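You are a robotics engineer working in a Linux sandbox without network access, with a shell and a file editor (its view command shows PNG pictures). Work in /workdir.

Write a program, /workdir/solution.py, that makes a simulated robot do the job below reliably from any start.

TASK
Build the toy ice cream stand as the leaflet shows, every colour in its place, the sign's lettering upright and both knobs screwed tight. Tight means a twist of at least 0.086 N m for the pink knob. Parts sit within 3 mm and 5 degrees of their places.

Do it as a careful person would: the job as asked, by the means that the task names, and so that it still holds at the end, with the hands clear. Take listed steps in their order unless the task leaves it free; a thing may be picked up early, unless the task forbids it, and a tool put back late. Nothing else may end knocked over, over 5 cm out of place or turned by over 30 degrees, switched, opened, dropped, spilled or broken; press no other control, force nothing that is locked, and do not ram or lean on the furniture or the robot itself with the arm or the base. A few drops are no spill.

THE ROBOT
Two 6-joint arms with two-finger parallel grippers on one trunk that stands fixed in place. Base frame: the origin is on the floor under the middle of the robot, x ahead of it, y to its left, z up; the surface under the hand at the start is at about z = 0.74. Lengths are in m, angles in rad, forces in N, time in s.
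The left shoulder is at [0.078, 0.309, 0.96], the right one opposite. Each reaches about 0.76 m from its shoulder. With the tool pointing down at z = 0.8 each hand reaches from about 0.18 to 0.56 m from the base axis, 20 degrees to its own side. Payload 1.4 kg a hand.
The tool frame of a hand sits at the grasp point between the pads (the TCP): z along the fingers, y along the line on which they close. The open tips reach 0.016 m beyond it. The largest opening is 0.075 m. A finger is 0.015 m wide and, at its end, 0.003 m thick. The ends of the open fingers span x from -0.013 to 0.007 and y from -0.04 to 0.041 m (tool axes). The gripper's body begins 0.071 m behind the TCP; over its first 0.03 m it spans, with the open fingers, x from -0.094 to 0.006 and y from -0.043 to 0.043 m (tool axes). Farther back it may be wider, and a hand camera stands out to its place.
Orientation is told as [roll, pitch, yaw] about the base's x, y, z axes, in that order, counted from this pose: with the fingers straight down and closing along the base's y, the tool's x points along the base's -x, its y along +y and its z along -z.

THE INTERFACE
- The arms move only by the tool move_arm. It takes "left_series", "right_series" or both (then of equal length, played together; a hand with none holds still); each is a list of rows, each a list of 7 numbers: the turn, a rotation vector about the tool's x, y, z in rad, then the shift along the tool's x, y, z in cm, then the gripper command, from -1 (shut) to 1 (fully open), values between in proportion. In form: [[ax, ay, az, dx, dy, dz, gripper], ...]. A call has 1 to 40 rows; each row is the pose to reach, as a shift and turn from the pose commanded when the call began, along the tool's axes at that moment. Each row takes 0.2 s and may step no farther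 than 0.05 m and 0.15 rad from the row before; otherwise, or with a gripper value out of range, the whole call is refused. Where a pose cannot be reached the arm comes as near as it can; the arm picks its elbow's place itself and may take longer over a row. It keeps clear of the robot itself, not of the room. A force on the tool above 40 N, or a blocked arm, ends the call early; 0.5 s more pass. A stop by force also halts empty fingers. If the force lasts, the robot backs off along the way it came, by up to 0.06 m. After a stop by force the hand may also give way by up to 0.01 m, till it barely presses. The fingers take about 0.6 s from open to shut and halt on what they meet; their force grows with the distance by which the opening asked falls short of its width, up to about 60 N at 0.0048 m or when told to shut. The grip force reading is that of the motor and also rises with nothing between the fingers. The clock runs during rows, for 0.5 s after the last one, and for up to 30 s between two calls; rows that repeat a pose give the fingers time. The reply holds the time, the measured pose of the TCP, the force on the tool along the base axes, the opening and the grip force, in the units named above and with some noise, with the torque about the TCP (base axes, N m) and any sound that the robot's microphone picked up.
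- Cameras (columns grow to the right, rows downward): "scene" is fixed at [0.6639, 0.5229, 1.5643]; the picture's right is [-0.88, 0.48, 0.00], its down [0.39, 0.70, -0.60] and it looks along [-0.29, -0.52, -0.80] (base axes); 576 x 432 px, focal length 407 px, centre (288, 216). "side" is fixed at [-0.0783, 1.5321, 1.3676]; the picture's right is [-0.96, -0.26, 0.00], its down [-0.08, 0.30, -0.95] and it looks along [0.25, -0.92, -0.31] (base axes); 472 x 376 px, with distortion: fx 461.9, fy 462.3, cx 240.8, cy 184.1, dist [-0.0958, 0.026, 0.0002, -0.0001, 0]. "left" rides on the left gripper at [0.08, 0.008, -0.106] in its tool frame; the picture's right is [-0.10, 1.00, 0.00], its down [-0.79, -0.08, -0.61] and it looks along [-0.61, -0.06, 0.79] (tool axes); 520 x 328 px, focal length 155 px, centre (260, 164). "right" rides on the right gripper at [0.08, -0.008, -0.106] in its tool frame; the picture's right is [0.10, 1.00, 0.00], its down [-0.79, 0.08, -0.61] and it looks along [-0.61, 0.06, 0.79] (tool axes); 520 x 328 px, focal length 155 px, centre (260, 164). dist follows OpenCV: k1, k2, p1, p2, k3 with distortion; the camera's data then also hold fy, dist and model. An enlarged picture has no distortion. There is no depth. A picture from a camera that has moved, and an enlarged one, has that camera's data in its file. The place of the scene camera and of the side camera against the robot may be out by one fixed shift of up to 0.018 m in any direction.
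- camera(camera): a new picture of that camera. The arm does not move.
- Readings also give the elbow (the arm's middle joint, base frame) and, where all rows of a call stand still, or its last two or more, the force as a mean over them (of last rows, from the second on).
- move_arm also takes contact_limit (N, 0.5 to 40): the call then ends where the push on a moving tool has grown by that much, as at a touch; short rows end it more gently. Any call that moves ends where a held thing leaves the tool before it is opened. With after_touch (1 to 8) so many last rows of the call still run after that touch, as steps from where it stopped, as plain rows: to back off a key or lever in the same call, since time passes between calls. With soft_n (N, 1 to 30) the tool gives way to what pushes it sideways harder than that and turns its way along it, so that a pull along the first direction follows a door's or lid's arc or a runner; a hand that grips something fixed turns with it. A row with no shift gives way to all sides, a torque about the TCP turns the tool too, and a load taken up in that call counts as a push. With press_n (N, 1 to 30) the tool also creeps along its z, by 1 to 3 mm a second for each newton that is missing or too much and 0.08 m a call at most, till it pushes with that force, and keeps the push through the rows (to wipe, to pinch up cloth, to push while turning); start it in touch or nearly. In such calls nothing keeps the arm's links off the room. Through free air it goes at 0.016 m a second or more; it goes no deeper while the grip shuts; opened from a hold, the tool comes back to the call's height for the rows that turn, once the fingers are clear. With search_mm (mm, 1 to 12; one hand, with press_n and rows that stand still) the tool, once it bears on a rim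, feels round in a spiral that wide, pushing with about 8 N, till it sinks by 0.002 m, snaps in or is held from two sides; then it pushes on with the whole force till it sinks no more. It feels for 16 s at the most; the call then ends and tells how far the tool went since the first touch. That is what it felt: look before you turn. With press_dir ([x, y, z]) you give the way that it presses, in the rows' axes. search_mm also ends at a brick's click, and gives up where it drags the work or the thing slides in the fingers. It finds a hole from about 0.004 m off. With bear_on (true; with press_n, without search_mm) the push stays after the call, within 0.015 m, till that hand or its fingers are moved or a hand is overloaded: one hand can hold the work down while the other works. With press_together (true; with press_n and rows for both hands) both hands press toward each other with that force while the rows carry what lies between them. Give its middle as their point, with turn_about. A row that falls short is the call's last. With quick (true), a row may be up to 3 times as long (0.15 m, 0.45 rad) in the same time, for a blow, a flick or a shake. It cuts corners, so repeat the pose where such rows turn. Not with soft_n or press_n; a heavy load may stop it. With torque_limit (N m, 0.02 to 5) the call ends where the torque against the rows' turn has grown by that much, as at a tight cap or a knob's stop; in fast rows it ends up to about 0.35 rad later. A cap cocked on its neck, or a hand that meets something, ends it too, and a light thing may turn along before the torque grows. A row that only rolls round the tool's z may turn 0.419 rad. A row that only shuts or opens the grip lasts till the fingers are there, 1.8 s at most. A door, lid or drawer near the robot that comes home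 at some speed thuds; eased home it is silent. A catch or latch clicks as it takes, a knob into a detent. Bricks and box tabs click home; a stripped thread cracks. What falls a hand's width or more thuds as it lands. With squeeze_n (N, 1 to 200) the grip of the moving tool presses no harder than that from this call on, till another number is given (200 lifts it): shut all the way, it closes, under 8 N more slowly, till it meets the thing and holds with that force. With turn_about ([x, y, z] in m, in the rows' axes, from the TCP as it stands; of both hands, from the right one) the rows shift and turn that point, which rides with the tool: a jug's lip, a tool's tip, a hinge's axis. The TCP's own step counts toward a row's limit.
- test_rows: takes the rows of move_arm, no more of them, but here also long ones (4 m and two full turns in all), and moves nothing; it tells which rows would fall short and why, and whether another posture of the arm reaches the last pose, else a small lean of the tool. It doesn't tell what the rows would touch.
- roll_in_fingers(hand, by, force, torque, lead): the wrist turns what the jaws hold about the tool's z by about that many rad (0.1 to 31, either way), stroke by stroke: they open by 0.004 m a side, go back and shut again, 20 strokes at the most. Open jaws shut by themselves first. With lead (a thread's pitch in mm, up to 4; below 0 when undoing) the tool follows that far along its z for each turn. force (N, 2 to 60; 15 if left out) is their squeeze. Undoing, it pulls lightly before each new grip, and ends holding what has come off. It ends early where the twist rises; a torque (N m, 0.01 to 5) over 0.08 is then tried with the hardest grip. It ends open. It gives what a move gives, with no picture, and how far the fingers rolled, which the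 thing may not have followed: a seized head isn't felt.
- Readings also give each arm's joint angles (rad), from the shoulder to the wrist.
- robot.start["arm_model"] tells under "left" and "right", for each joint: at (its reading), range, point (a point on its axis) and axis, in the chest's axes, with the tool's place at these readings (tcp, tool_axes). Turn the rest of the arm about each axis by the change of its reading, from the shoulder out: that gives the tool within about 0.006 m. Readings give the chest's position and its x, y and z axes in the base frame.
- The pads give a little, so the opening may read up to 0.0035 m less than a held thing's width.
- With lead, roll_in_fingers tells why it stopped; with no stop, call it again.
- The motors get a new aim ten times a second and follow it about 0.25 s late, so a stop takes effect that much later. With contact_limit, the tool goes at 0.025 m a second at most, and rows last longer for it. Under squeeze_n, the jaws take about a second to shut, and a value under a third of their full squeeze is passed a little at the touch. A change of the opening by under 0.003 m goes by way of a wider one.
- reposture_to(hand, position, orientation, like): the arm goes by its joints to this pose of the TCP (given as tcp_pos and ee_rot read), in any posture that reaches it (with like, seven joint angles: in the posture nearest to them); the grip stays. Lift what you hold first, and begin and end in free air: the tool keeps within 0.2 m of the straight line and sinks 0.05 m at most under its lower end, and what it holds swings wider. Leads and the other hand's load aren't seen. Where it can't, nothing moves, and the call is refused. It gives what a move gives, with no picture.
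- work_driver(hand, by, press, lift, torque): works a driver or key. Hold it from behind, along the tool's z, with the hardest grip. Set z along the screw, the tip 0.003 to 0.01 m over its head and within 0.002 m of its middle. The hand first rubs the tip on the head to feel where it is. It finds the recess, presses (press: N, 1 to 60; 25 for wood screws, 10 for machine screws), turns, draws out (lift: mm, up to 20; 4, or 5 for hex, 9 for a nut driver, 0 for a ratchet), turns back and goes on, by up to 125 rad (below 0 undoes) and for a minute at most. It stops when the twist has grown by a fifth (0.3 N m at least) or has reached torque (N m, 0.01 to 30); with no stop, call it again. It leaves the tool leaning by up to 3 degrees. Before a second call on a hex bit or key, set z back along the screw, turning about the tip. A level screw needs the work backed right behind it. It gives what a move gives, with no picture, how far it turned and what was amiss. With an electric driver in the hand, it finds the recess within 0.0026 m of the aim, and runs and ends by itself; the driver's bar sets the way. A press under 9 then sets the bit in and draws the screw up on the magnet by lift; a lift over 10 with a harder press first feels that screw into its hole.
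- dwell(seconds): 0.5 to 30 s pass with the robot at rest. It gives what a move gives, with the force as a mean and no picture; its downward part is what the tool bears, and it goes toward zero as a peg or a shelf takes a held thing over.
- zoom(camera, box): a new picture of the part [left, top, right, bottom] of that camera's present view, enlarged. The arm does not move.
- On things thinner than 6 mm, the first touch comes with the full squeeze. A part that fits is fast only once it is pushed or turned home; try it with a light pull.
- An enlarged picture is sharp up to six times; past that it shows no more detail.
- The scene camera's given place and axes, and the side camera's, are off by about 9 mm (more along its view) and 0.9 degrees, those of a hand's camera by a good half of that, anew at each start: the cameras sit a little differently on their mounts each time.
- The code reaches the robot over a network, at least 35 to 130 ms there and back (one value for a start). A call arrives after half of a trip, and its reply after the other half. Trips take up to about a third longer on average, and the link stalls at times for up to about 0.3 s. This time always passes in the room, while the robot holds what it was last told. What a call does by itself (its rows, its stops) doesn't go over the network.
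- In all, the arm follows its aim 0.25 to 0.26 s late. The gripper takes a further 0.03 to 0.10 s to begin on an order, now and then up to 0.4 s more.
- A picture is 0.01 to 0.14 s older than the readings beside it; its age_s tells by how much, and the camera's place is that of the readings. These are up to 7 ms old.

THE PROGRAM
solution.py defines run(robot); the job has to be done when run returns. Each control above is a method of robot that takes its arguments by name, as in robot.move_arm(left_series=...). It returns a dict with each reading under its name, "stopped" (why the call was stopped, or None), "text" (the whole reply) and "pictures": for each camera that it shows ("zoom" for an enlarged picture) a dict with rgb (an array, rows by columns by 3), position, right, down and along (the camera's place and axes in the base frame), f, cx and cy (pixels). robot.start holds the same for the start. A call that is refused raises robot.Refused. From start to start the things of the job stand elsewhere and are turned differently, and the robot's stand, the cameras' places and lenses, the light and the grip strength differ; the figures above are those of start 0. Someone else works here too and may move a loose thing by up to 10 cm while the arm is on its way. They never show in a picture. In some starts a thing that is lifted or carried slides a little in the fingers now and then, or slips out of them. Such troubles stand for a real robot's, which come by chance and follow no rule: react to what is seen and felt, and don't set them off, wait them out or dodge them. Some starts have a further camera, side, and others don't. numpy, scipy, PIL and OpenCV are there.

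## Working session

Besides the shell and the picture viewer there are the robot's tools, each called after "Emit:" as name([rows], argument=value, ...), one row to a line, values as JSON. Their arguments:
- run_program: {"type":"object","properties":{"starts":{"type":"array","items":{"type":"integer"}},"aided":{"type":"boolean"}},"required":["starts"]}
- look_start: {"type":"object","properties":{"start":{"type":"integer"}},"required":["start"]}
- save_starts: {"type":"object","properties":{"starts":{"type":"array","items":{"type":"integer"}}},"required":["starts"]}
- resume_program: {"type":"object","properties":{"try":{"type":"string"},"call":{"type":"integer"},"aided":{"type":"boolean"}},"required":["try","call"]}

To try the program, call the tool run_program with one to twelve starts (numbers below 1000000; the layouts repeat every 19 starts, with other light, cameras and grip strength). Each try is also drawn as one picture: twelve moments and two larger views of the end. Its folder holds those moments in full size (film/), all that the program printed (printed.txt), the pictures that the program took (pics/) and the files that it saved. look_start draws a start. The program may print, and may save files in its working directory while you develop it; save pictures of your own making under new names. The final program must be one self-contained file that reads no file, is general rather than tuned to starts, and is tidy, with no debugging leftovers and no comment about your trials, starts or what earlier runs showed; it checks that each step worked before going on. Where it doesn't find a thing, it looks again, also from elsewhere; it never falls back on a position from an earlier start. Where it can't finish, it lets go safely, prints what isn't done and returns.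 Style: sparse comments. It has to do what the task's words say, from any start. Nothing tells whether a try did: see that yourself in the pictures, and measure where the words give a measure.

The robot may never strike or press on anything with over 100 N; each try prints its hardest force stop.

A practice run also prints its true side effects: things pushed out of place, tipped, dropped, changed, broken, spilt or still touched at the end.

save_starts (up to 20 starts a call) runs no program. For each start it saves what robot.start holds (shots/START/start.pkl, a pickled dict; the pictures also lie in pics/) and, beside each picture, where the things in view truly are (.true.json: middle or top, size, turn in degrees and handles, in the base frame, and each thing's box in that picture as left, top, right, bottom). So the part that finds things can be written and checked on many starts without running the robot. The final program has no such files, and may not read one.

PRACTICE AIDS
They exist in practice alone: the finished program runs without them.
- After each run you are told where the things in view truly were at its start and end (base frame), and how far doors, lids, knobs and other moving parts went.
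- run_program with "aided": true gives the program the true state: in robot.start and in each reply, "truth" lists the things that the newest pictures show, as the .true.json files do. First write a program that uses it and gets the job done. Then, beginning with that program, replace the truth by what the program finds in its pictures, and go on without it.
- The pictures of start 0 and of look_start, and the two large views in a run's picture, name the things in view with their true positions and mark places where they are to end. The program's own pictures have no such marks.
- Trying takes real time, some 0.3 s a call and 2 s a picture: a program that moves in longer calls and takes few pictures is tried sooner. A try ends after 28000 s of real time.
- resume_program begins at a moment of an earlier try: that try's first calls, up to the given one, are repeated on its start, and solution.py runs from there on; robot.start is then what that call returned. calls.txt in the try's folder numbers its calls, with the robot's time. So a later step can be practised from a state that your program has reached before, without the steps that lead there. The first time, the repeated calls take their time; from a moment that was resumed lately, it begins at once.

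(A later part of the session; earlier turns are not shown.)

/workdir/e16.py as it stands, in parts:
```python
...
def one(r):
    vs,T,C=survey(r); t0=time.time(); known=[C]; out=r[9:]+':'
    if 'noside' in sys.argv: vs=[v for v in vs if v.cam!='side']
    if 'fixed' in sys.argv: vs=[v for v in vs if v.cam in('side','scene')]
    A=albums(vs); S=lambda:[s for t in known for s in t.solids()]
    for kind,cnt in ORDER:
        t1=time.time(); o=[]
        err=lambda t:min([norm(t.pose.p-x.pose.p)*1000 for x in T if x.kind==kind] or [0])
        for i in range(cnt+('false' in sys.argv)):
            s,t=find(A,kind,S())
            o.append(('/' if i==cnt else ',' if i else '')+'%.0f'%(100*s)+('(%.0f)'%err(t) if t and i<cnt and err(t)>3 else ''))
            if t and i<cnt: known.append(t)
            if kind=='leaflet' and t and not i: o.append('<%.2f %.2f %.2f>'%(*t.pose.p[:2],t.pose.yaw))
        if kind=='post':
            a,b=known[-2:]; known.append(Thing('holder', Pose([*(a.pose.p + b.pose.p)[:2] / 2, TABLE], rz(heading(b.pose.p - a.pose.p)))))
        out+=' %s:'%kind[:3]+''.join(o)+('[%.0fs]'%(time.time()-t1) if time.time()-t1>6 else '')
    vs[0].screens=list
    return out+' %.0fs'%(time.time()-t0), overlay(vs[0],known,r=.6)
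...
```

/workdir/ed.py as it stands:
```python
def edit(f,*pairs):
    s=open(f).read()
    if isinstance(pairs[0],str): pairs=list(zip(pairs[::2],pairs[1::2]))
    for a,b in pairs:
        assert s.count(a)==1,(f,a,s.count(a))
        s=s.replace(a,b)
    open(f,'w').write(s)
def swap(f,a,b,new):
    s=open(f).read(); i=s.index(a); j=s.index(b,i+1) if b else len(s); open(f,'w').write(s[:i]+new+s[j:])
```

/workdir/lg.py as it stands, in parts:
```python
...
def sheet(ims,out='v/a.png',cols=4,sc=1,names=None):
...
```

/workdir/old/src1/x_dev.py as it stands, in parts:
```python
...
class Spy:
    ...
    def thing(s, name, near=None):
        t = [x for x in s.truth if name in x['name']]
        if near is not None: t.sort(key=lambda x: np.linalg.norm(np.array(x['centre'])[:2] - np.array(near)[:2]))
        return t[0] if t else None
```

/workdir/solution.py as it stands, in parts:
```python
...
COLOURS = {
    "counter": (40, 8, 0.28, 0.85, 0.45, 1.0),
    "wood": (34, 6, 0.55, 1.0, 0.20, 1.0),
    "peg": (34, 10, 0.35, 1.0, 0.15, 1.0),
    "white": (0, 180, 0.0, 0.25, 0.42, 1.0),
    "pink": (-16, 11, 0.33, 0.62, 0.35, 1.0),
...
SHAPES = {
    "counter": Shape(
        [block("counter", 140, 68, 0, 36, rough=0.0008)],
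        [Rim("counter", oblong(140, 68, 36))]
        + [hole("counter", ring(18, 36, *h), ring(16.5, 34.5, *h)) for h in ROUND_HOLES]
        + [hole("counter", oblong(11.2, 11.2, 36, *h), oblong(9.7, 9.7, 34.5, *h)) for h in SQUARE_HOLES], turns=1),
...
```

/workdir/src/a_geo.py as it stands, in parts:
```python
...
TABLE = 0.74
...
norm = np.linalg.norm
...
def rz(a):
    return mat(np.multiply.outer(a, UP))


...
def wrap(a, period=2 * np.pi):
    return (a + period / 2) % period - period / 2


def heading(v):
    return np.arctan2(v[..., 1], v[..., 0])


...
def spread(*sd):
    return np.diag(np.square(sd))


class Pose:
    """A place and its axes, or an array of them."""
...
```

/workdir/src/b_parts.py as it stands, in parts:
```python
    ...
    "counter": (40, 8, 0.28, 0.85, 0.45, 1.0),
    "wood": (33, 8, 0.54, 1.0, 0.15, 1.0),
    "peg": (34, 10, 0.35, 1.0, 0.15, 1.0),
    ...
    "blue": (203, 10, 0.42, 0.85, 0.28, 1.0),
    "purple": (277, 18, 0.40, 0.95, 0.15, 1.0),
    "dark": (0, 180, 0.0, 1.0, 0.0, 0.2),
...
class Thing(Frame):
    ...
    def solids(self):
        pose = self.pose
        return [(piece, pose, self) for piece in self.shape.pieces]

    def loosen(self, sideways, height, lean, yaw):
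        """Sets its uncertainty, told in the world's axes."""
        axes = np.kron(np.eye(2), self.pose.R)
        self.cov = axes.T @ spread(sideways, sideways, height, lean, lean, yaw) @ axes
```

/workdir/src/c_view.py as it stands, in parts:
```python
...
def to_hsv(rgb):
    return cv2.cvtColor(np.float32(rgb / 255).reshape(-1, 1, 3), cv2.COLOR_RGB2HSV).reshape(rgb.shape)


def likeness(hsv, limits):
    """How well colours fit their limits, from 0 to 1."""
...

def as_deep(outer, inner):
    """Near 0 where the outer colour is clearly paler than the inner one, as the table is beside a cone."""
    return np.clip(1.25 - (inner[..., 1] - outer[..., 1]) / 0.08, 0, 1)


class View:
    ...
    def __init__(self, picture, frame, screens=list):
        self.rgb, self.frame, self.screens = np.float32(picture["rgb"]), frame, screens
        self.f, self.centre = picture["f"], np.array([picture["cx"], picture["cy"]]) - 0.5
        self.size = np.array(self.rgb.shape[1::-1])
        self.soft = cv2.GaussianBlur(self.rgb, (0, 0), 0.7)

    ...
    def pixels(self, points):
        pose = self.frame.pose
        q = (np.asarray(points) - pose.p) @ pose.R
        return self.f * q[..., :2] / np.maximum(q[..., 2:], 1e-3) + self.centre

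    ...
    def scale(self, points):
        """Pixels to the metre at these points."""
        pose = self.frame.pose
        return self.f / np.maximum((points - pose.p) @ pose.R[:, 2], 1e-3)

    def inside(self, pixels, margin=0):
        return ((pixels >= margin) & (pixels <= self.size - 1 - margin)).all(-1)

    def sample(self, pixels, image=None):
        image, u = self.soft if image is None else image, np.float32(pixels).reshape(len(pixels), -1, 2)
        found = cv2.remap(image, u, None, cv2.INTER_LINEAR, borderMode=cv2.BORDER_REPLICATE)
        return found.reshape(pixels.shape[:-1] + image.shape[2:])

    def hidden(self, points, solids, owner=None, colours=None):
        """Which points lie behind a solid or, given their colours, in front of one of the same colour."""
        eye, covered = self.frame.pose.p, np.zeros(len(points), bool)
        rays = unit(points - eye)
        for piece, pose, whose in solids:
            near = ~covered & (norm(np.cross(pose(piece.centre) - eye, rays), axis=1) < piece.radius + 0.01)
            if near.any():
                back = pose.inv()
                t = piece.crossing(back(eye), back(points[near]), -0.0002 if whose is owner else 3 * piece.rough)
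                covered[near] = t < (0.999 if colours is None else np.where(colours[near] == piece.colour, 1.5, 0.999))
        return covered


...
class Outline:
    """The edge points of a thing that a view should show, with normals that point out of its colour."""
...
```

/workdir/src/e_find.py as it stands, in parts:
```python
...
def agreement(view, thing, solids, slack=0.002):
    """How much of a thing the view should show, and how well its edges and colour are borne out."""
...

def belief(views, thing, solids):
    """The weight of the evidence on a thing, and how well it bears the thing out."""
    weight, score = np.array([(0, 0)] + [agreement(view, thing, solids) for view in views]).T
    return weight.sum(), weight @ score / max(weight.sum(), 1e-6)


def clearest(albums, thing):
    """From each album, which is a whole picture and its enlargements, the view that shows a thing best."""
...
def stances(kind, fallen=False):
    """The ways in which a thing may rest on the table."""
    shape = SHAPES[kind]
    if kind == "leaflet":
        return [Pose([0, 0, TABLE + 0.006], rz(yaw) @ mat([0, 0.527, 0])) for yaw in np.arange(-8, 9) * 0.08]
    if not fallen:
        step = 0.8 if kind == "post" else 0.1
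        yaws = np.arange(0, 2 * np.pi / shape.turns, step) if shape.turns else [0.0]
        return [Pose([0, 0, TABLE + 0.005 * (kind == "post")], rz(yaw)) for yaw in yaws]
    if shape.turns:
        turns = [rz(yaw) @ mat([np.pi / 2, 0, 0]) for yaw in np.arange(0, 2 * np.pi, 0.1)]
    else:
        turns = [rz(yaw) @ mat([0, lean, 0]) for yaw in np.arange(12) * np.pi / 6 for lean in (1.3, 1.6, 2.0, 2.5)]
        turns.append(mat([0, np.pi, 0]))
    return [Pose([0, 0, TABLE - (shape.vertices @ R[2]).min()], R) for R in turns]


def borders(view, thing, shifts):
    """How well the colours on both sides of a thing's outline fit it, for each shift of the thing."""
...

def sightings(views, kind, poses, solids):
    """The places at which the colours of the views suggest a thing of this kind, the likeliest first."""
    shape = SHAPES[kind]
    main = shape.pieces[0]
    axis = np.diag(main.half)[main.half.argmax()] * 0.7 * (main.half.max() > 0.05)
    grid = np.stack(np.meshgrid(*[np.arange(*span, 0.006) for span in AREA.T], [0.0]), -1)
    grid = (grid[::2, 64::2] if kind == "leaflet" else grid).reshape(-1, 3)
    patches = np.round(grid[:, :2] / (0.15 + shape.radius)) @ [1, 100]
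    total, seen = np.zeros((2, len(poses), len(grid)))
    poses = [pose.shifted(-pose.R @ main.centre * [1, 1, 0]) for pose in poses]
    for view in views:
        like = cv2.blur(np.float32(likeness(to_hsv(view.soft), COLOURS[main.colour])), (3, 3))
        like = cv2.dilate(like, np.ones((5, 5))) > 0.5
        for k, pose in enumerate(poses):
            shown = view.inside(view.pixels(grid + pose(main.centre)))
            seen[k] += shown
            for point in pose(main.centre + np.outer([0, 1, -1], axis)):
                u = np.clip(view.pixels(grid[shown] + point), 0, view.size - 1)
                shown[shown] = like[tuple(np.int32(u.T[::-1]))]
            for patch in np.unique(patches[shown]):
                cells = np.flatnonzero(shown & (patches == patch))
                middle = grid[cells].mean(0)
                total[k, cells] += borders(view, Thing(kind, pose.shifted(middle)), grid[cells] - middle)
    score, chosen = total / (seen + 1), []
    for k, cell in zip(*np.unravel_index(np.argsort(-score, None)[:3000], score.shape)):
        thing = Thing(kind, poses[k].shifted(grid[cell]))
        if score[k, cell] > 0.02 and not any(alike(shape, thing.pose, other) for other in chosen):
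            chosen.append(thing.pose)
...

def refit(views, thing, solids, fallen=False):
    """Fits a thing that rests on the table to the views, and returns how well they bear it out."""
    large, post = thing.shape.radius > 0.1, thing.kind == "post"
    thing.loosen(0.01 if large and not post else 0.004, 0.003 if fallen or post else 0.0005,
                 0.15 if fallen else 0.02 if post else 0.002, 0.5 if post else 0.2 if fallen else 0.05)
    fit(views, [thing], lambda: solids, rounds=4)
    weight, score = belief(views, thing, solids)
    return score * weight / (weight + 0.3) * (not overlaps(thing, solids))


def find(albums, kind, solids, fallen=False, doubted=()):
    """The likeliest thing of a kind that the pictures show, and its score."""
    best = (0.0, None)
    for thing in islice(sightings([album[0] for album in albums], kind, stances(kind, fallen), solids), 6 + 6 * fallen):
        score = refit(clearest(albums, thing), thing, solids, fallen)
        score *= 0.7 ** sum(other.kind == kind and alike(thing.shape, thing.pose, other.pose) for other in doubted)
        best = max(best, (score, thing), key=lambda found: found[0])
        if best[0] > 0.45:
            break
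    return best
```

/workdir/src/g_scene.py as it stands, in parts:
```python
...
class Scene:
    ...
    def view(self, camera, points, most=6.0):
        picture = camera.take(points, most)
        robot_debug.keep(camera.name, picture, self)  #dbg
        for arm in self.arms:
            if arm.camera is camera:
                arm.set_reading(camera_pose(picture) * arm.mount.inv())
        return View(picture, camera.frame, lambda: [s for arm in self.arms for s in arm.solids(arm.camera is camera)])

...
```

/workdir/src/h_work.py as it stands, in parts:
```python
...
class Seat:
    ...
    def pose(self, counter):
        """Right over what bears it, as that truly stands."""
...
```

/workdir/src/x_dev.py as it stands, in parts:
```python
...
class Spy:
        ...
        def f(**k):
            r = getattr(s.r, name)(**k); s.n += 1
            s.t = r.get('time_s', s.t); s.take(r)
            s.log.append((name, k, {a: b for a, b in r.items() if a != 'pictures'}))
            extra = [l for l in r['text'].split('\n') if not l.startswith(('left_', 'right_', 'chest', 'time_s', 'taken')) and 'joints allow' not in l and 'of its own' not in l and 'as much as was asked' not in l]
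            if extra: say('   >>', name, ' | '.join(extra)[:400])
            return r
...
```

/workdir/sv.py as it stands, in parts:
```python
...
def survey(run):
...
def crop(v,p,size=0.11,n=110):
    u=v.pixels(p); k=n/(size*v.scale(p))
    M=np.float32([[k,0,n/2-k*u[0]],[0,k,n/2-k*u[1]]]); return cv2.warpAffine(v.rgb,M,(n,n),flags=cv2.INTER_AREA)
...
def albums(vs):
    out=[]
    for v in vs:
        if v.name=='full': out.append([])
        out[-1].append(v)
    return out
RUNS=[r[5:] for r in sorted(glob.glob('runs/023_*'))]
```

```bash
cd /workdir && export OMP_NUM_THREADS=1 OPENBLAS_NUM_THREADS=1 && time python3 e16.py 28 29 30 32 33 34 false
```

```text
28: lea:13<0.73 0.08 -0.40>/6[13s] sig:37/0[20s] pos:49,51/34[6s] blu:57/2 pur:56/0 gre:63/2[6s] pin:48/8[7s] yel:57/4[9s] bro:62/15[8s] che:42/7[8s] tof:45/12[10s] kno:54,58/3[6s] con:54,48,53/13[27s] swi:58/28[6s] 135s
29: lea:61<0.68 0.03 0.01>/4[12s] sig:53/1[26s] pos:49,36/16[10s] blu:67/1[8s] pur:64/2 gre:68/6 pin:66/5[7s] yel:72/3[11s] bro:55(3)/8[9s] che:60/9 tof:71/12 kno:66,64/1[7s] con:60,52(4),59/12[23s] swi:61/0 138s
30: lea:69<0.67 0.07 -0.09>/6[50s] sig:45/14[14s] pos:50,49/9 blu:63/3 pur:66/2 gre:62/3 pin:50/7 yel:59/11 bro:61/9 che:67/12 tof:46/13 kno:63,58/3 con:54,57,51/11[13s] swi:38/9 110s
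32: lea:57<0.66 0.04 -0.00>/7[45s] sig:47/4[19s] pos:39,43(13)/5[7s] blu:55/1 pur:68/1 gre:46/4 pin:55/5 yel:74/4 bro:50(4)/7 che:58/4 tof:59/6 kno:60,59/4 con:53(3),64,48/8[9s] swi:64/7 107s
33: lea:5<0.69 -0.27 -0.62>/0 sig:35/4[13s] pos:33(4),28/6[7s] blu:4(27)/2 pur:57/1 gre:50/2 pin:57/4 yel:24/6 bro:66/20[6s] che:57/32 tof:67/22 kno:58,47/2 con:59,45,21(284)/19[15s] swi:30/10 76s
34: lea:74<0.70 -0.04 0.02>/7 sig:51/0[19s] pos:40,36/2[6s] blu:67/1 pur:67/1 gre:63/1 pin:46/4 yel:61/3 bro:65/14 che:62/8 tof:69/18 kno:61,54/5 con:59,61,51/6[12s] swi:59/17 72s
real	5m27.581s
user	10m9.632s
sys	0m2.626s
```

```bash
cd /workdir && export OMP_NUM_THREADS=1 OPENBLAS_NUM_THREADS=1 && cat > e17.py <<'E'
from sv import *
ims=[]
for r in [r for r in RUNS if r[9:] in sys.argv]:
    vs,T,C=survey(r)
    for v in vs:
        if v.name=='full': ims.append(cv2.resize(v.rgb,(520,int(520*v.rgb.shape[0]/v.rgb.shape[1]))))
sheet(ims,'v/a.png',cols=4,sc=0.9)
E
python3 e17.py 33 28
```

```text
(no output)
```

View /workdir/v/a.png

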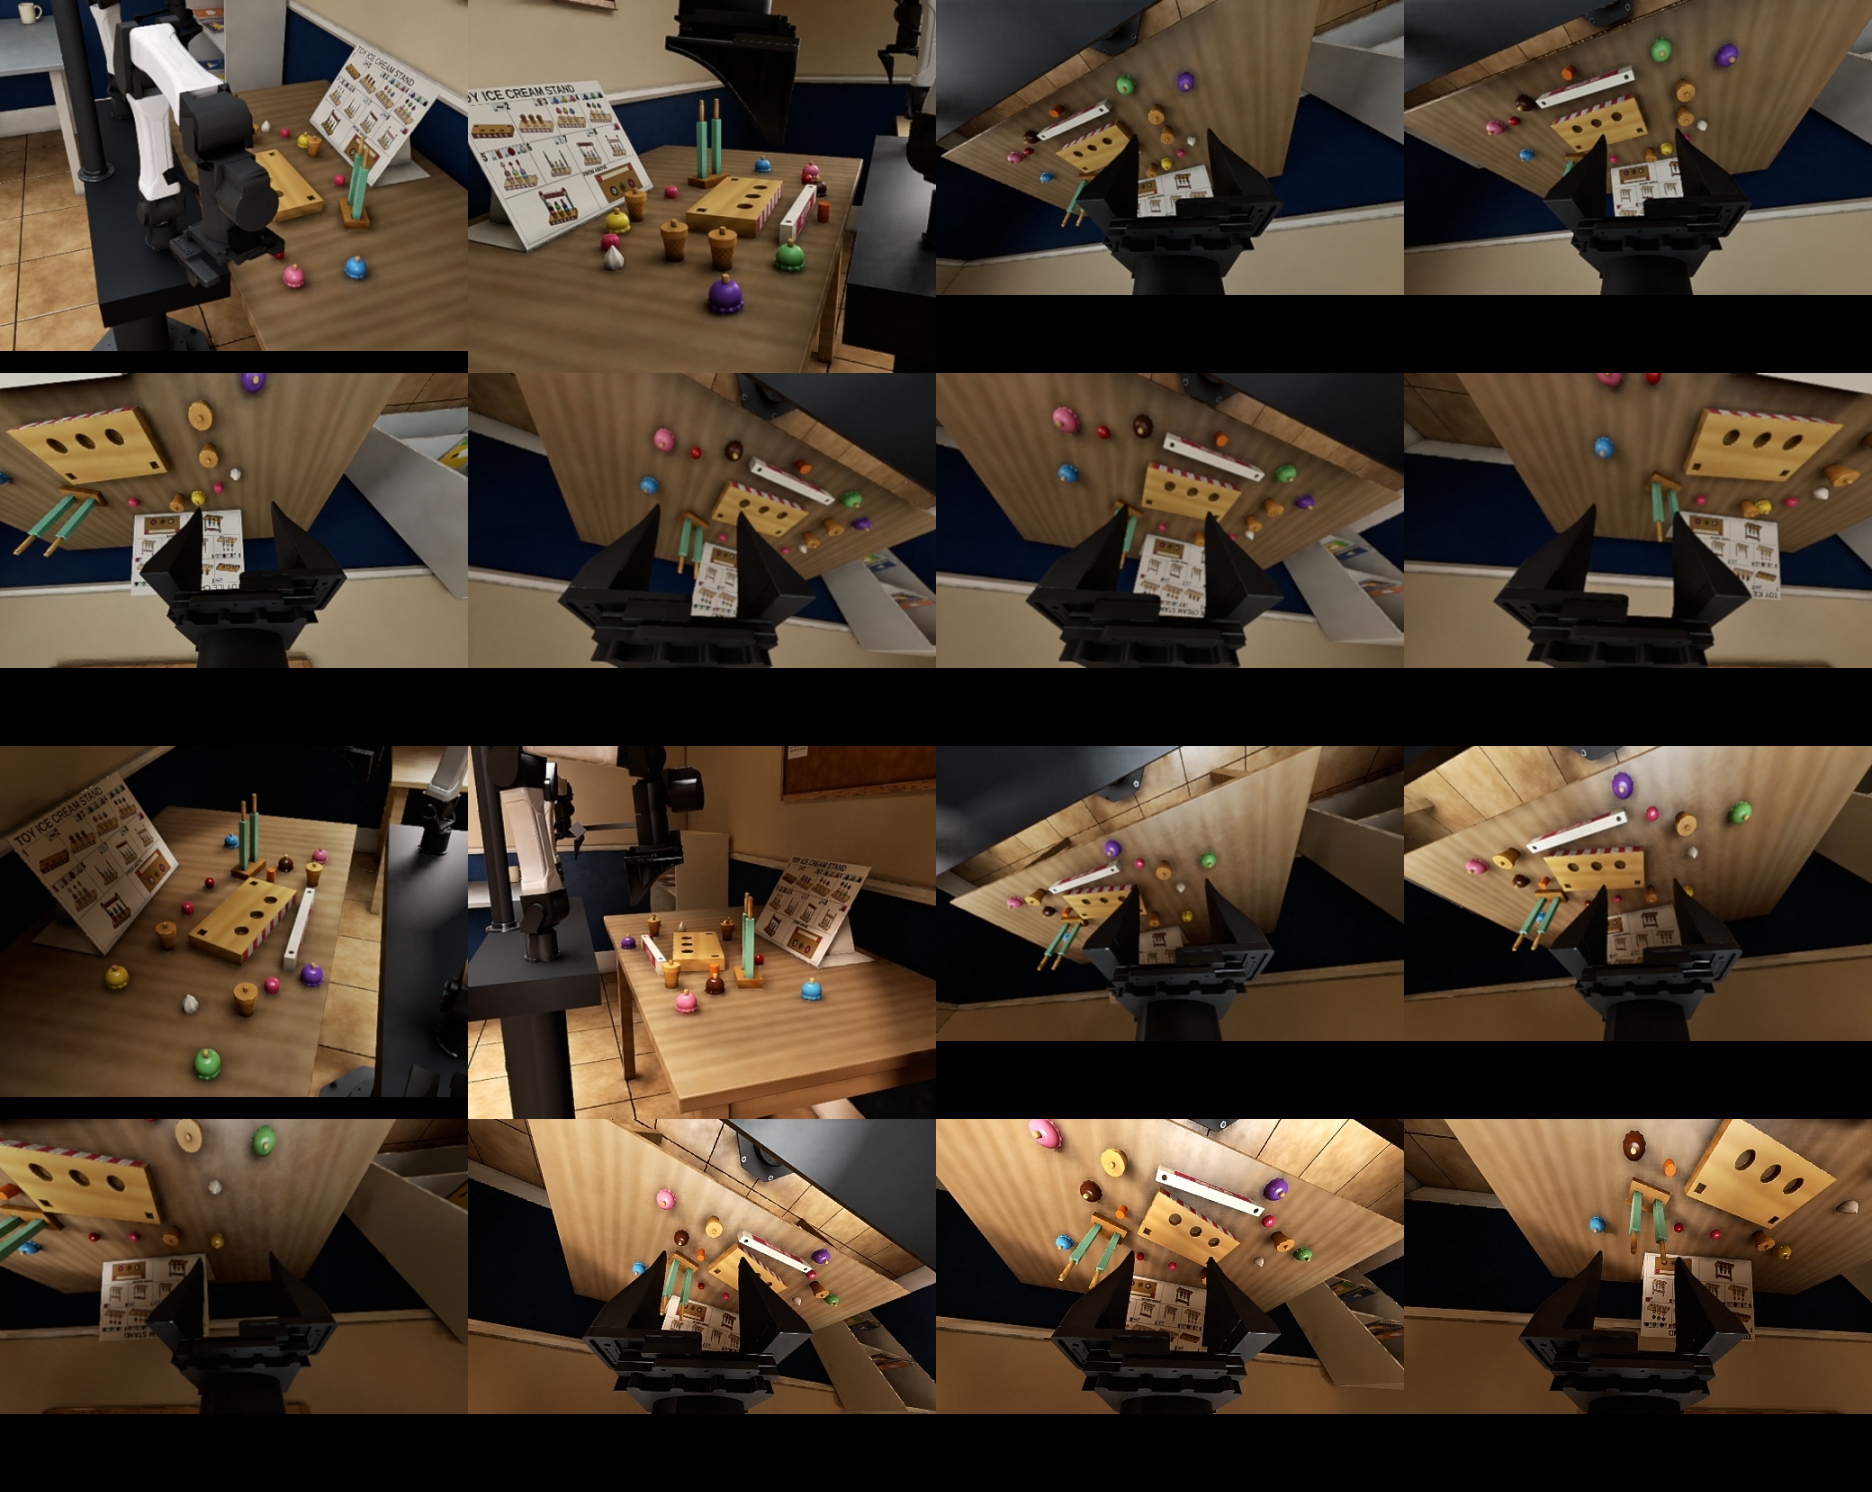

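```bash
cd /workdir && export OMP_NUM_THREADS=1 OPENBLAS_NUM_THREADS=1 && cat > e18.py <<'E'
from sv import *
ims=[]
for r in [r for r in RUNS if r[9:] in sys.argv]:
    vs,T,C=survey(r); A=albums(vs); S=[s for t in T for s in t.solids()]
    for t in T:
        if t.kind not in ('blue','yellow','cone','swirl','counter','sign'): continue
        o=t.kind+' %.2f %.2f: '%tuple(t.pose.p[:2])
        for v in clearest(A,t):
            w,s=agreement(v,t,S)
            if w<0.1: continue
            ol=Outline(v,t,S,gap=4); k=(ol.limits==COLOURS[t.shape.pieces[0].colour]).all(1)
            c=v.sample((ol.pixels-ol.normals*0.005*ol.scale[:,None])[k]); h=to_hsv(np.median(c,0)[None])[0]
            o+=' %s %.0f(%.0f %.2f %.2f)'%(v.cam[:2],100*s,*h)
            if t.kind in('blue','yellow','cone'): ims.append(crop(v,t.centre))
        print(o)
sheet(ims,'v/a.png',cols=10)
E
python3 e18.py 33
```

```text
counter 0.46 -0.04:  sc 62(36 0.64 0.63) si 74(34 0.65 0.80) le 45(33 0.63 0.63) le 65(34 0.61 0.67) le 64(35 0.61 0.70) ri 59(33 0.61 0.83) ri 61(33 0.61 0.79) ri 75(35 0.62 0.82)
cone 0.60 0.10:  sc 28(26 0.89 0.28) si 18(16 0.94 0.20) le 49(27 0.80 0.37) le 29(29 0.87 0.38) le 26(26 0.90 0.35) ri 28(25 0.91 0.35)
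swirl 0.49 0.25:  sc 52(33 0.21 0.57) si 12(26 0.41 0.62) le 44(31 0.26 0.52) le 31(29 0.30 0.53) le 43(35 0.23 0.61) ri 17(26 0.42 0.55) ri 11(27 0.45 0.49)
cone 0.33 -0.25:  sc 49(27 0.89 0.36) si 64(26 0.82 0.67) le 71(34 0.72 0.45) le 57(31 0.77 0.53) ri 51(38 0.54 0.99) ri 44(40 0.57 0.96)
yellow 0.66 0.23:  sc 36(43 0.90 0.39) si 10(35 0.88 0.47) le 41(44 0.88 0.35) le 29(40 0.92 0.33) ri 8(33 0.89 0.33)
cone 0.39 0.23:  sc 50(31 0.80 0.50) si 36(20 0.92 0.37) le 43(31 0.69 0.62) le 52(32 0.56 0.72) le 23(34 0.48 0.75) ri 38(23 0.85 0.35) ri 36(23 0.91 0.33)
blue 0.62 -0.42:  sc 52(203 0.68 0.44) si 78(199 0.63 0.74) le 32(205 0.31 0.30) ri 86(202 0.64 0.66) ri 66(206 0.66 0.53) ri 68(202 0.68 0.47)
sign 0.33 -0.03:  sc 47(42 0.09 0.78) si 34(25 0.32 0.82) le 22(12 0.35 0.58) le 32(44 0.06 0.86) ri 31(28 0.27 0.86) ri 30(38 0.13 0.99)
```

View /workdir/v/a.png

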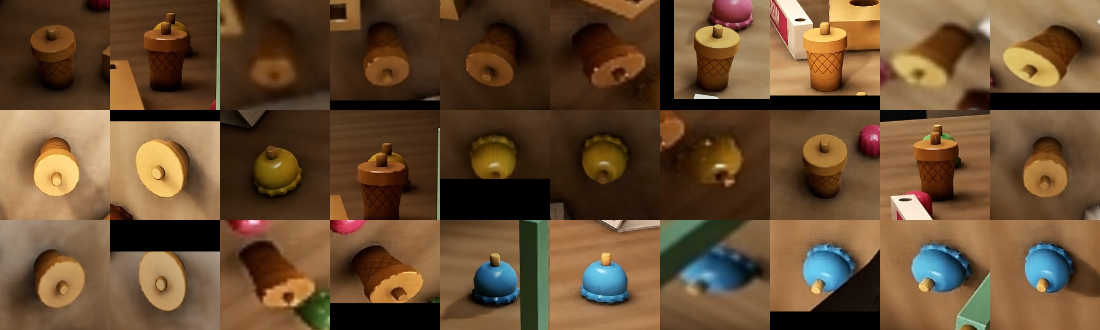

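```bash
cd /workdir && export OMP_NUM_THREADS=1 OPENBLAS_NUM_THREADS=1 && cat > e19.py <<'E'
from sv import *
from multiprocessing import Pool
TOP=np.array([[x,y,36] for x in np.arange(-130,131,10) for y in (0,10,20)])/1000
def one(r):
    vs,T,C=survey(r); A=albums(vs); S=[s for t in T for s in t.solids()]; out=[]
    C=[t for t in T if t.kind=='counter'][0]
    for a in A:
        v=a[0]; pts=C.pose(TOP); k=v.inside(v.pixels(pts))&~v.hidden(pts,[s for s in S if s[2] is not C]+v.screens())
        cc=np.median(v.sample(v.pixels(pts[k])),0) if k.sum()>5 else np.full(3,np.nan)
        for t in T:
            for w in clearest([a],t):
                ol=Outline(w,t,S,gap=4); k=(ol.limits==COLOURS[t.shape.pieces[0].colour]).all(1)
                if k.sum()<10 or ol.share<0.6: continue
                c=w.sample((ol.pixels-ol.normals*0.005*ol.scale[:,None])[k]); out.append((r[9:],v.cam,t.kind,cc,np.median(c,0)))
    return out
if __name__=='__main__':
    cv2.setNumThreads(1); R=sum(Pool(2).map(one,RUNS),[]); pickle.dump(R,open('col2.pkl','wb'))
    for r in RUNS:
        print(r[9:],*['%s(%.0f %.2f %.2f)'%(cam[:2],*to_hsv(np.nanmedian([x[3] for x in R if x[0]==r[9:] and x[1]==cam],0)[None])[0]) for cam in('scene','side','left','right') if any(x[0]==r[9:] and x[1]==cam for x in R)])
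    R=[x for x in R if np.isfinite(x[3]).all()]
    ref=np.median([x[3]/x[3][1] for x in R],0); print(ref)
    for kind in sorted({x[2] for x in R}):
        X=[x for x in R if x[2]==kind]; o=kind.ljust(8)
        for pw in (0,0.6,1):
            h=to_hsv(np.array([x[4]*(ref/(x[3]/x[3][1]))**pw for x in X])); m=COLOURS[SHAPES[kind].pieces[0].colour][0]
            o+=' | h %4.0f %4.0f %4.0f s %.2f %.2f %.2f'%(*np.percentile(wrap(h[:,0]-m,360)+m,[2,50,98]),*np.percentile(h[:,1],[2,50,98]))
        print(o,'v',np.percentile(h[:,2],[2,50,98]).round(2))
E
time python3 e19.py
```

```text
20 sc(41 0.44 0.94) si(41 0.52 0.88) le(51 0.46 1.00) ri(43 0.49 0.88)
21 sc(41 0.57 0.93) si(40 0.60 0.83) le(41 0.60 0.84) ri(40 0.59 0.88)
22 sc(39 0.44 0.79) si(42 0.49 0.80) le(38 0.51 0.87) ri(40 0.52 0.75)
23 sc(42 0.46 0.86) si(42 0.50 0.93) le(41 0.54 0.76) ri(41 0.50 0.83)
24 sc(40 0.56 0.91) si(42 0.53 0.92) le(41 0.59 0.79) ri(44 0.55 0.88)
27 sc(37 0.50 0.85) si(42 0.54 0.78) le(43 0.52 0.70) ri(38 0.59 0.81)
28 sc(39 0.57 0.74) si(39 0.56 0.72) le(39 0.58 0.62) ri(37 0.62 0.62)
29 sc(40 0.51 0.80) si(41 0.54 0.82) le(38 0.57 0.75) ri(38 0.59 0.78)
30 sc(40 0.53 0.87) si(41 0.54 0.88) le(40 0.57 0.94) ri(44 0.51 0.79)
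32 sc(41 0.36 0.80) si(40 0.55 0.73) le(41 0.54 0.69) ri(41 0.52 0.71)
33 sc(36 0.64 0.64) si(34 0.64 0.81) le(34 0.65 0.68) ri(32 0.63 0.77)
34 sc(41 0.50 0.92) si(34 0.19 0.89) le(42 0.50 0.86) ri(38 0.53 0.84)
[1.2136 1.     0.5549]
blue     | h  194  204  210 s 0.37 0.67 0.77 | h  189  205  212 s 0.42 0.67 0.76 | h  175  205  214 s 0.44 0.67 0.76 v [0.34 0.54 0.74]
brown    | h   10   17   26 s 0.63 0.87 0.92 | h   10   18   27 s 0.62 0.87 0.93 | h   10   18   26 s 0.61 0.87 0.94 v [0.11 0.19 0.32]
cherry   | h   -2   -0    3 s 0.89 0.95 0.97 | h   -1   -0    3 s 0.89 0.95 0.97 | h   -1   -0    2 s 0.89 0.95 0.97 v [0.23 0.53 0.86]
cone     | h   23   32   42 s 0.49 0.73 0.91 | h   24   32   41 s 0.49 0.73 0.91 | h   24   32   41 s 0.47 0.73 0.90 v [0.26 0.61 0.97]
counter  | h   34   39   46 s 0.42 0.56 0.63 | h   37   39   43 s 0.49 0.55 0.60 | h   38   40   42 s 0.50 0.55 0.59 v [0.58 0.79 1.07]
green    | h   82  100  112 s 0.44 0.52 0.63 | h   86  101  113 s 0.42 0.52 0.64 | h   84  100  119 s 0.40 0.52 0.65 v [0.27 0.44 0.78]
pink     | h  -20   -9    1 s 0.44 0.53 0.62 | h  -18  -10    3 s 0.45 0.53 0.64 | h  -22  -10    5 s 0.44 0.53 0.65 v [0.41 0.68 0.89]
post     | h   38   98  160 s 0.17 0.30 0.54 | h   41   98  155 s 0.16 0.32 0.54 | h   39   98  156 s 0.16 0.31 0.54 v [0.22 0.48 0.82]
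purple   | h  266  281  314 s 0.41 0.59 0.67 | h  267  281  321 s 0.42 0.59 0.68 | h  264  281  323 s 0.42 0.59 0.69 v [0.23 0.41 0.79]
sign     | h   13   40  123 s 0.01 0.12 0.40 | h -149   40  128 s 0.02 0.10 0.43 | h -159   37  155 s 0.01 0.12 0.46 v [0.53 0.84 1.04]
swirl    | h   19   35   71 s 0.03 0.15 0.42 | h   28   35   65 s 0.04 0.17 0.42 | h   22   36   72 s 0.02 0.17 0.45 v [0.44 0.7  1.  ]
toffee   | h   15   21   30 s 0.59 0.95 0.98 | h   15   21   31 s 0.65 0.95 0.98 | h   15   21   31 s 0.68 0.95 0.98 v [0.29 0.62 0.96]
yellow   | h   37   47   56 s 0.65 0.79 0.90 | h   37   47   55 s 0.66 0.79 0.90 | h   39   47   54 s 0.66 0.79 0.89 v [0.31 0.69 1.08]
real	0m11.365s
user	0m19.893s
sys	0m1.206s
```

```bash
cd /workdir && cat e15.py && python3 - <<'E'
from ed import *
swap('src/b_parts.py','    "wood": (33','    "mint"','''    "wood": (31, 9, 0.52, 1.0, 0.15, 1.0),
    "peg": (33, 11, 0.35, 1.0, 0.15, 1.0),
    "white": (0, 180, 0.0, 0.3, 0.4, 1.0),
    "paper": (0, 180, 0.0, 0.45, 0.22, 1.0),
    "pink": (-13, 11, 0.33, 0.62, 0.35, 1.0),
    "magenta": (-13, 7, 0.62, 0.92, 0.22, 1.0),
    "red": (-1, 4, 0.72, 1.0, 0.18, 1.0),
    "orange": (21, 7, 0.70, 1.0, 0.28, 1.0),
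    "brown": (16, 8, 0.52, 1.0, 0.06, 0.38),
    "yellow": (48, 8, 0.58, 1.0, 0.28, 1.0),
    "green": (101, 17, 0.35, 0.75, 0.22, 1.0),
''')
edit('src/b_parts.py','"purple": (277, 18,','"purple": (283, 22,',
'''        self.cov = axes.T @ spread(sideways, sideways, height, lean, lean, yaw) @ axes
''','''        self.cov = axes.T @ spread(sideways, sideways, height, lean, lean, yaw) @ axes

    def unsettle(self, sideways, yaw):
        """Makes its place on the table uncertain. A post has play in its holder, and what has fallen may roll."""
        if self.pose.lean > 0.3:
            self.loosen(sideways, 0.003, 0.12, 0.15)
        elif self.kind == "post":
            self.loosen(sideways, 0.002, 0.03, 4 * yaw)
        else:
            self.loosen(sideways, 0.0004, 0.003, yaw)
''')
edit('src/c_view.py','''def as_deep(outer, inner):
    """Near 0 where the outer colour is clearly paler than the inner one, as the table is beside a cone."""
    return np.clip(1.25 - (inner[..., 1] - outer[..., 1]) / 0.08, 0, 1)''','''def as_deep(a, b):
    """Near 0 where one colour is clearly paler than the other, as the table is beside a cone."""
    return np.clip(1.25 - abs(a[..., 1] - b[..., 1]) / 0.08, 0, 1)''',
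'''        self.rgb, self.frame, self.screens = np.float32(picture["rgb"]), frame, screens
''','''        self.rgb = picture["rgb"]  #dbg
        self.frame, self.screens = frame, screens
''','''        self.size = np.array(self.rgb.shape[1::-1])
        self.soft = cv2.GaussianBlur(self.rgb, (0, 0), 0.7)''','''        self.soft = cv2.GaussianBlur(np.float32(picture["rgb"]), (0, 0), 0.7)
        self.size = np.array(self.soft.shape[1::-1])''',
'''    def sample(self, pixels, image=None):
        image, u = self.soft if image is None else image, np.float32(pixels).reshape(len(pixels), -1, 2)
        found = cv2.remap(image, u, None, cv2.INTER_LINEAR, borderMode=cv2.BORDER_REPLICATE)
        return found.reshape(pixels.shape[:-1] + image.shape[2:])''','''    def sample(self, pixels):
        u = np.float32(pixels).reshape(len(pixels), -1, 2)
        found = cv2.remap(self.soft, u, None, cv2.INTER_LINEAR, borderMode=cv2.BORDER_REPLICATE)
        return found.reshape(pixels.shape[:-1] + (3,))''')
edit('src/e_find.py','np.arange(-8, 9) * 0.08','np.arange(-4, 5) * 0.08',
'''    grid = (grid[::2, 64::2] if kind == "leaflet" else grid).reshape(-1, 3)''','''    grid = (grid[30:-30:2, 50::2] + [0.15, 0, 0] if kind == "leaflet" else grid).reshape(-1, 3)''',
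'''def refit(views, thing, solids, fallen=False):
    """Fits a thing that rests on the table to the views, and returns how well they bear it out."""
    large, post = thing.shape.radius > 0.1, thing.kind == "post"
    thing.loosen(0.01 if large and not post else 0.004, 0.003 if fallen or post else 0.0005,
                 0.15 if fallen else 0.02 if post else 0.002, 0.5 if post else 0.2 if fallen else 0.05)
''','''def refit(views, thing, solids):
    """Fits a thing that rests on the table to the views, and returns how well they bear it out."""
    thing.unsettle(0.01 if thing.shape.radius > 0.12 else 0.004, 0.06)
''','thing, solids, fallen)\n        score *=','thing, solids)\n        score *=')
edit('e16.py',"if t and i<cnt: known.append(t)","if t and i<cnt and s>0.15: known.append(t)")
E
export OMP_NUM_THREADS=1 OPENBLAS_NUM_THREADS=1; time python3 e16.py 28 33 24 21 32 20 false
```

```text
from lg import *
def say(*a): print('   ',*a)
for n in map(int,sys.argv[1:]):
    st=pickle.load(open(f'shots/{n}/start.pkl','rb')); seen={}
    for cam in('scene','side','left','right'):
        try:
            for t in json.load(open(f'shots/{n}/pics/000_{cam}.true.json'))['things']: seen[(t['name'],*t['centre'])]=t
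        except FileNotFoundError: pass
    T=true_things(list(seen.values()))
    class R: start=st
    b=Builder(R); b.things=T; b.counter=[t for t in T if t.kind=='counter'][0]; t0=time.time()
    p,q=[t for t in T if t.kind=='post']; T.append(Thing('holder', Pose([*(p.pose.p + q.pose.p)[:2] / 2, TABLE], rz(heading(p.pose.p - q.pose.p)))))
    out=f'{n}: '
    for seat in b.seats:
        if seat.kind=='knob':
            seat.thing=Thing('knob',seat.pose(b.counter)); T.append(seat.thing); o=[]
            import lg; lg.say=lambda *a:o.append(a); b.choose_stroke(seat); out+=' knob:%s%s/%s'%(o[0][1][0],o[0][2][5:],o[0][4][5:]); continue
        while not seat.thing:
            try: pick,target=b.choose(seat)
            except Trouble: out+=f' {seat.kind[:3]}:NONE'; seat.thing=[t for t in b.loose() if t.kind==seat.kind][0]; seat.thing.local=seat.pose(b.counter); break
            out+=' %s:%s%d%s%s(%.1f)'%(pick.thing.kind[:3],pick.arm.side[0],round(np.degrees(np.pi-pick.grasp.lean)),'L%.2f'%pick.lean.lean if pick.lean.lean>.01 else '','' if target is seat else '>RELAY%s'%target.pose(b.counter).p[:2].round(2),pick.merit)
            pick.thing.local=target.pose(b.counter); target.thing=pick.thing
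    print(out,'%.0fs'%(time.time()-t0),flush=True)
20: lea:75<0.69 0.02 0.03>/13[7s] sig:48/23[23s] pos:42,38(3)/13[8s] blu:70/3 pur:60/1 gre:52/3 pin:60(4)/7 yel:59/12 bro:60/9 che:68(3)/15 tof:46/20 kno:54,50/1 con:59,45(3),38/10[17s] swi:59/8 84s
21: lea:75<0.70 -0.05 -0.02>/0 sig:49/7[24s] pos:40,37/6[8s] blu:57/2 pur:63/3 gre:65/2 pin:62/5 yel:69/8[6s] bro:62/10 che:56/21 tof:73/23 kno:51,58/1 con:58,53,59/9[12s] swi:43/13 83s
24: lea:78<0.73 0.01 -0.04>/0 sig:39/6[19s] pos:36,35/9 blu:58/4 pur:54/2 gre:56/4 pin:64/8 yel:52/11 bro:65/21 che:59/12 tof:64/17 kno:48,53/1 con:50,57,46/12[12s] swi:31/6 75s
28: lea:48<0.74 0.12 -0.17>/11 sig:39/4[13s] pos:48,53/9 blu:57/2 pur:60/0 gre:63/3 pin:50/5 yel:59/4 bro:63/17 che:42/7 tof:45/17 kno:54,60/3 con:57,51,58/13[14s] swi:61/25 65s
32: lea:74<0.66 0.04 -0.01>/17[11s] sig:48/4[32s] pos:39,43/16[7s] blu:55/1 pur:68/2 gre:46/2 pin:55/5 yel:75/10 bro:54(4)/7 che:58/4 tof:60/8 kno:60,59/4 con:65,57(3),54/6[11s] swi:69/15 92s
33: lea:63<0.73 -0.04 0.01>/9[6s] sig:39/10[15s] pos:34(4),29/9[7s] blu:61/1 pur:63/3 gre:53/2 pin:59/4 yel:40/6[6s] bro:69/24[6s] che:58/30 tof:71/25 kno:58,47/1 con:64,52,15(142)/15[16s] swi:40/23 83s
real	4m4.478s
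user	8m2.360s
sys	0m0.815s
```

```bash
cd /workdir && export OMP_NUM_THREADS=1 OPENBLAS_NUM_THREADS=1 && cat > e20.py <<'E'
from sv import *
r=[r for r in RUNS if r[9:]=='33'][0]
vs,T,C=survey(r); A=albums(vs)
t=[t for t in T if t.kind=='cone' and t.pose.p[0]>0.58][0]
S=[s for x in T if x is not t for s in x.solids()]
print([ (v.cam,round(float(borders(v,t,np.zeros((1,3)))[0]),2)) for v in [a[0] for a in A]])
for k,c in enumerate(islice(sightings([a[0] for a in A],'cone',stances('cone'),S),40)):
    if k<8 or norm(c.pose.p-t.pose.p)<0.02: print(k,c.pose.p,norm(c.pose.p-t.pose.p),refit(clearest(A,c),c,S))
print(refit(clearest(A,t),t,S))
E
python3 e20.py
```

```text
[('scene', 0.57), ('side', 0.45), ('left', 0.77), ('left', 0.57), ('left', 0.61), ('right', 0.0), ('right', 0.25), ('right', 0.42)]
0 [ 0.764 -0.154  0.74 ] 0.2969802183769828 0.2333311612367958
1 [ 0.776 -0.142  0.74 ] 0.2937389087816472 0.2520765641734389
2 [ 0.464 -0.208  0.74 ] 0.335830043367307 0.16485311077832043
3 [ 0.464 -0.226  0.74 ] 0.3522485127291078 0.14636089263045468
4 [ 0.758 -0.136  0.74 ] 0.278603074233522 0.2524003811042289
5 [ 0.476 -0.244  0.74 ] 0.36439672377482946 0.1457701353829704
6 [ 0.47  -0.262  0.74 ] 0.38335595540766093 0.1566145162217597
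7 [ 0.482 -0.226  0.74 ] 0.345439077188928 0.15346374103004073
17 [0.602 0.104 0.74 ] 0.0077776749921426224 0.33612027692250834
32 [0.602 0.086 0.74 ] 0.011211106995496899 0.33706510444762927
0.33441089027901283
```

```bash
cd /workdir && export OMP_NUM_THREADS=1 OPENBLAS_NUM_THREADS=1 && cat > e20.py <<'E'
from sv import *
r=[r for r in RUNS if r[9:]=='33'][0]
vs,T,C=survey(r); A=albums(vs)
t=[t for t in T if t.kind=='cone' and t.pose.p[0]>0.58][0]
a,b=[x for x in T if x.kind=='post']; T.append(Thing('holder', Pose([*(a.pose.p + b.pose.p)[:2] / 2, TABLE], rz(heading(b.pose.p - a.pose.p)))))
T.append(find(A,'leaflet',[])[1])
S=[s for x in T if x is not t for s in x.solids()]
for v in [a[0] for a in A]:
    like = cv2.blur(np.float32(likeness(to_hsv(v.soft), COLOURS['wood'])), (3, 3)); u=np.int32(v.pixels(t.pose(t.shape.pieces[0].centre)))
    print(v.cam,like[u[1]-2:u[1]+3,u[0]-2:u[0]+3].max(), like.mean(), borders(v,t,np.array([[0,0,0],[.003,0,0],[0,.003,0],[-.003,0,0],[0,-.003,0],[.006,0,0],[0,.006,0]])).round(2))
for k,c in enumerate(islice(sightings([a[0] for a in A],'cone',stances('cone'),S),40)):
    if k<8 or norm(c.pose.p-t.pose.p)<0.02: print(k,c.pose.p,[round(float(borders(v,c,np.zeros((1,3)))[0]),2) for v in [a[0] for a in A]],refit(clearest(A,c),c,S))
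E
python3 e20.py
```

```text
scene 1.0 0.5257841 [0.57 0.49 0.54 0.48 0.53 0.55 0.57]
side 1.0 0.5366515 [0.45 0.52 0.41 0.39 0.51 0.41 0.46]
left 1.0 0.37554803 [0.77 0.78 0.76 0.73 0.76 0.67 0.71]
left 1.0 0.43714046 [0.57 0.63 0.68 0.59 0.62 0.64 0.78]
left 1.0 0.59866 [0.61 0.47 0.52 0.57 0.55 0.39 0.58]
right 0.0028061206 0.3946693 [0. 0. 0. 0. 0. 0. 0.]
right 1.0 0.52880275 [0.25 0.26 0.22 0.25 0.33 0.29 0.19]
right 1.0 0.59072167 [0.42 0.42 0.48 0.47 0.46 0.48 0.5 ]
0 [ 0.464 -0.208  0.74 ] [0.58, 0.49, 0.66, 0.67, 0.56, 0.43, 0.47, 0.53] 0.14424083508497196
1 [ 0.464 -0.226  0.74 ] [0.52, 0.61, 0.78, 0.64, 0.37, 0.57, 0.49, 0.35] 0.13741746819857212
2 [ 0.476 -0.244  0.74 ] [0.61, 0.58, 0.53, 0.69, 0.47, 0.48, 0.45, 0.44] 0.11998262969387376
3 [ 0.47  -0.262  0.74 ] [0.44, 0.55, 0.71, 0.53, 0.3, 0.44, 0.35, 0.48] 0.1264652455214485
4 [ 0.482 -0.226  0.74 ] [0.67, 0.49, 0.7, 0.46, 0.62, 0.52, 0.51, 0.32] 0.13272041481023147
5 [ 0.446 -0.202  0.74 ] [0.48, 0.15, 0.63, 0.62, 0.47, 0.5, 0.47, 0.41] 0.1410496391857818
6 [0.734 0.074 0.74 ] [0.48, 0.33, 0.54, 0.53, 0.65, 0.34, 0.48, 0.34] 0.0
7 [ 0.5   -0.214  0.74 ] [0.54, 0.42, 0.51, 0.49, 0.62, 0.37, 0.3, 0.34] 0.09864691107541325
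9 [0.602 0.104 0.74 ] [0.6, 0.48, 0.73, 0.76, 0.62, 0.0, 0.21, 0.58] 0.33612027692250834
18 [0.602 0.086 0.74 ] [0.65, 0.4, 0.62, 0.44, 0.55, 0.0, 0.44, 0.52] 0.33706510444762927
28 [0.62  0.092 0.74 ] [0.35, 0.25, 0.65, 0.5, 0.52, 0.0, 0.43, 0.39] 0.33596701629559333
```

```bash
cd /workdir && export OMP_NUM_THREADS=1 OPENBLAS_NUM_THREADS=1 && python3 - <<'E'
from ed import *
edit('src/e_find.py','''def sightings(views, kind, poses, solids):''','''def unexplained(view, solids):
    """The mask of the pixels that show none of the known solids."""
    mask = np.ones(view.size[::-1], np.uint8)
    for piece, pose, owner in solids:
        corners = pose(piece.vertices)
        if owner.kind != "leaflet" and (view.scale(corners) < view.f / 0.02).all():
            cv2.fillConvexPoly(mask, cv2.convexHull(np.int32(view.pixels(corners).round())), 0)
    return mask > 0


def sightings(views, kind, poses, solids):''',
'''        like = cv2.dilate(like, np.ones((5, 5))) > 0.5
''','''        like, free = cv2.dilate(like, np.ones((5, 5))) > 0.5, unexplained(view, solids)
''',
'''            shown = view.inside(view.pixels(grid + pose(main.centre)))
            seen[k] += shown
            for point in pose(main.centre + np.outer([0, 1, -1], axis)):
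                u = np.clip(view.pixels(grid[shown] + point), 0, view.size - 1)
                shown[shown] = like[tuple(np.int32(u.T[::-1]))]
''','''            shown = view.lookup(free, grid + pose(main.centre))
            seen[k] += shown
            for point in pose(main.centre + np.outer([0, 1, -1], axis)):
                shown[shown] = view.lookup(like, grid[shown] + point)
''','6 + 6 * fallen','8 + 6 * fallen')
edit('src/c_view.py','''    def hidden(self''','''    def lookup(self, mask, points):
        """Which points show within a mask."""
        u = self.pixels(points)
        return self.inside(u) & mask[tuple(np.int32(np.clip(u + 0.5, 0, self.size - 1).T[::-1]))]

    def hidden(self''')
E
time python3 e16.py all | cut -c1-200
```

```text
20: lea:75<0.69 0.02 0.03> sig:48[7s] pos:42,38 blu:70 pur:60 gre:52 pin:60(4) yel:59 bro:60 che:68(3) tof:46 kno:54,50 con:59,45(3),38[13s] swi:59 34s
21: lea:74<0.70 -0.05 -0.02> sig:50[7s] pos:40,44[6s] blu:57 pur:63 gre:65 pin:62 yel:69 bro:62 che:56 tof:73 kno:51,58 con:58,53,59[7s] swi:43 30s
22: lea:76<0.62 0.03 0.00> sig:48[10s] pos:48,42 blu:59 pur:61 gre:58 pin:60 yel:67 bro:56 che:63 tof:52 kno:62,66 con:63,57,56 swi:63 29s
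23: lea:76<0.68 0.04 -0.01> sig:55[8s] pos:47,49 blu:66 pur:69 gre:69 pin:66 yel:77 bro:59 che:54 tof:75 kno:68,58 con:63,68,51 swi:69 24s
24: lea:78<0.73 0.01 -0.04> sig:39[12s] pos:36,35 blu:57 pur:54 gre:56 pin:64 yel:53 bro:65 che:59 tof:64 kno:48,53 con:50,57,46[8s] swi:31 38s
27: lea:79<0.69 0.10 -0.06> sig:39[13s] pos:51,55 blu:70 pur:72 gre:69 pin:61 yel:77 bro:59 che:58 tof:67 kno:61,52 con:66,71,65[6s] swi:57 29s
28: lea:48<0.74 0.12 -0.17> sig:39[11s] pos:48,53 blu:57 pur:60 gre:63 pin:50 yel:59 bro:63 che:42 tof:44 kno:54,60 con:57,51,58[10s] swi:61 41s
29: lea:79<0.68 0.03 0.00> sig:58[10s] pos:49,48 blu:67 pur:68 gre:69 pin:67 yel:77 bro:59(3) che:60 tof:71 kno:66,64 con:62,54(4),63[10s] swi:67 37s
30: lea:78<0.67 0.07 -0.09> sig:47[9s] pos:52,51 blu:64 pur:69 gre:65 pin:54 yel:64 bro:63 che:67 tof:55 kno:63,57 con:62,57,55[11s] swi:48 32s
32: lea:74<0.66 0.04 -0.01> sig:48[15s] pos:39,43[10s] blu:55 pur:68 gre:46 pin:55 yel:75 bro:54(4) che:58 tof:60 kno:60,59 con:57(3),65,54[7s] swi:69 43s
33: lea:63<0.73 -0.04 0.01> sig:40[12s] pos:34(4),30[9s] blu:61 pur:64 gre:52 pin:59 yel:40 bro:69 che:57 tof:71 kno:59,50 con:64,52,34[13s] swi:40 50s
34: lea:79<0.70 -0.04 0.02> sig:59[13s] pos:39,36[8s] blu:68 pur:68 gre:65 pin:46 yel:65 bro:66 che:62 tof:69 kno:55,61 con:63,65,58[8s] swi:63 40s
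real	3m41.881s
user	7m9.954s
sys	0m0.786s
```

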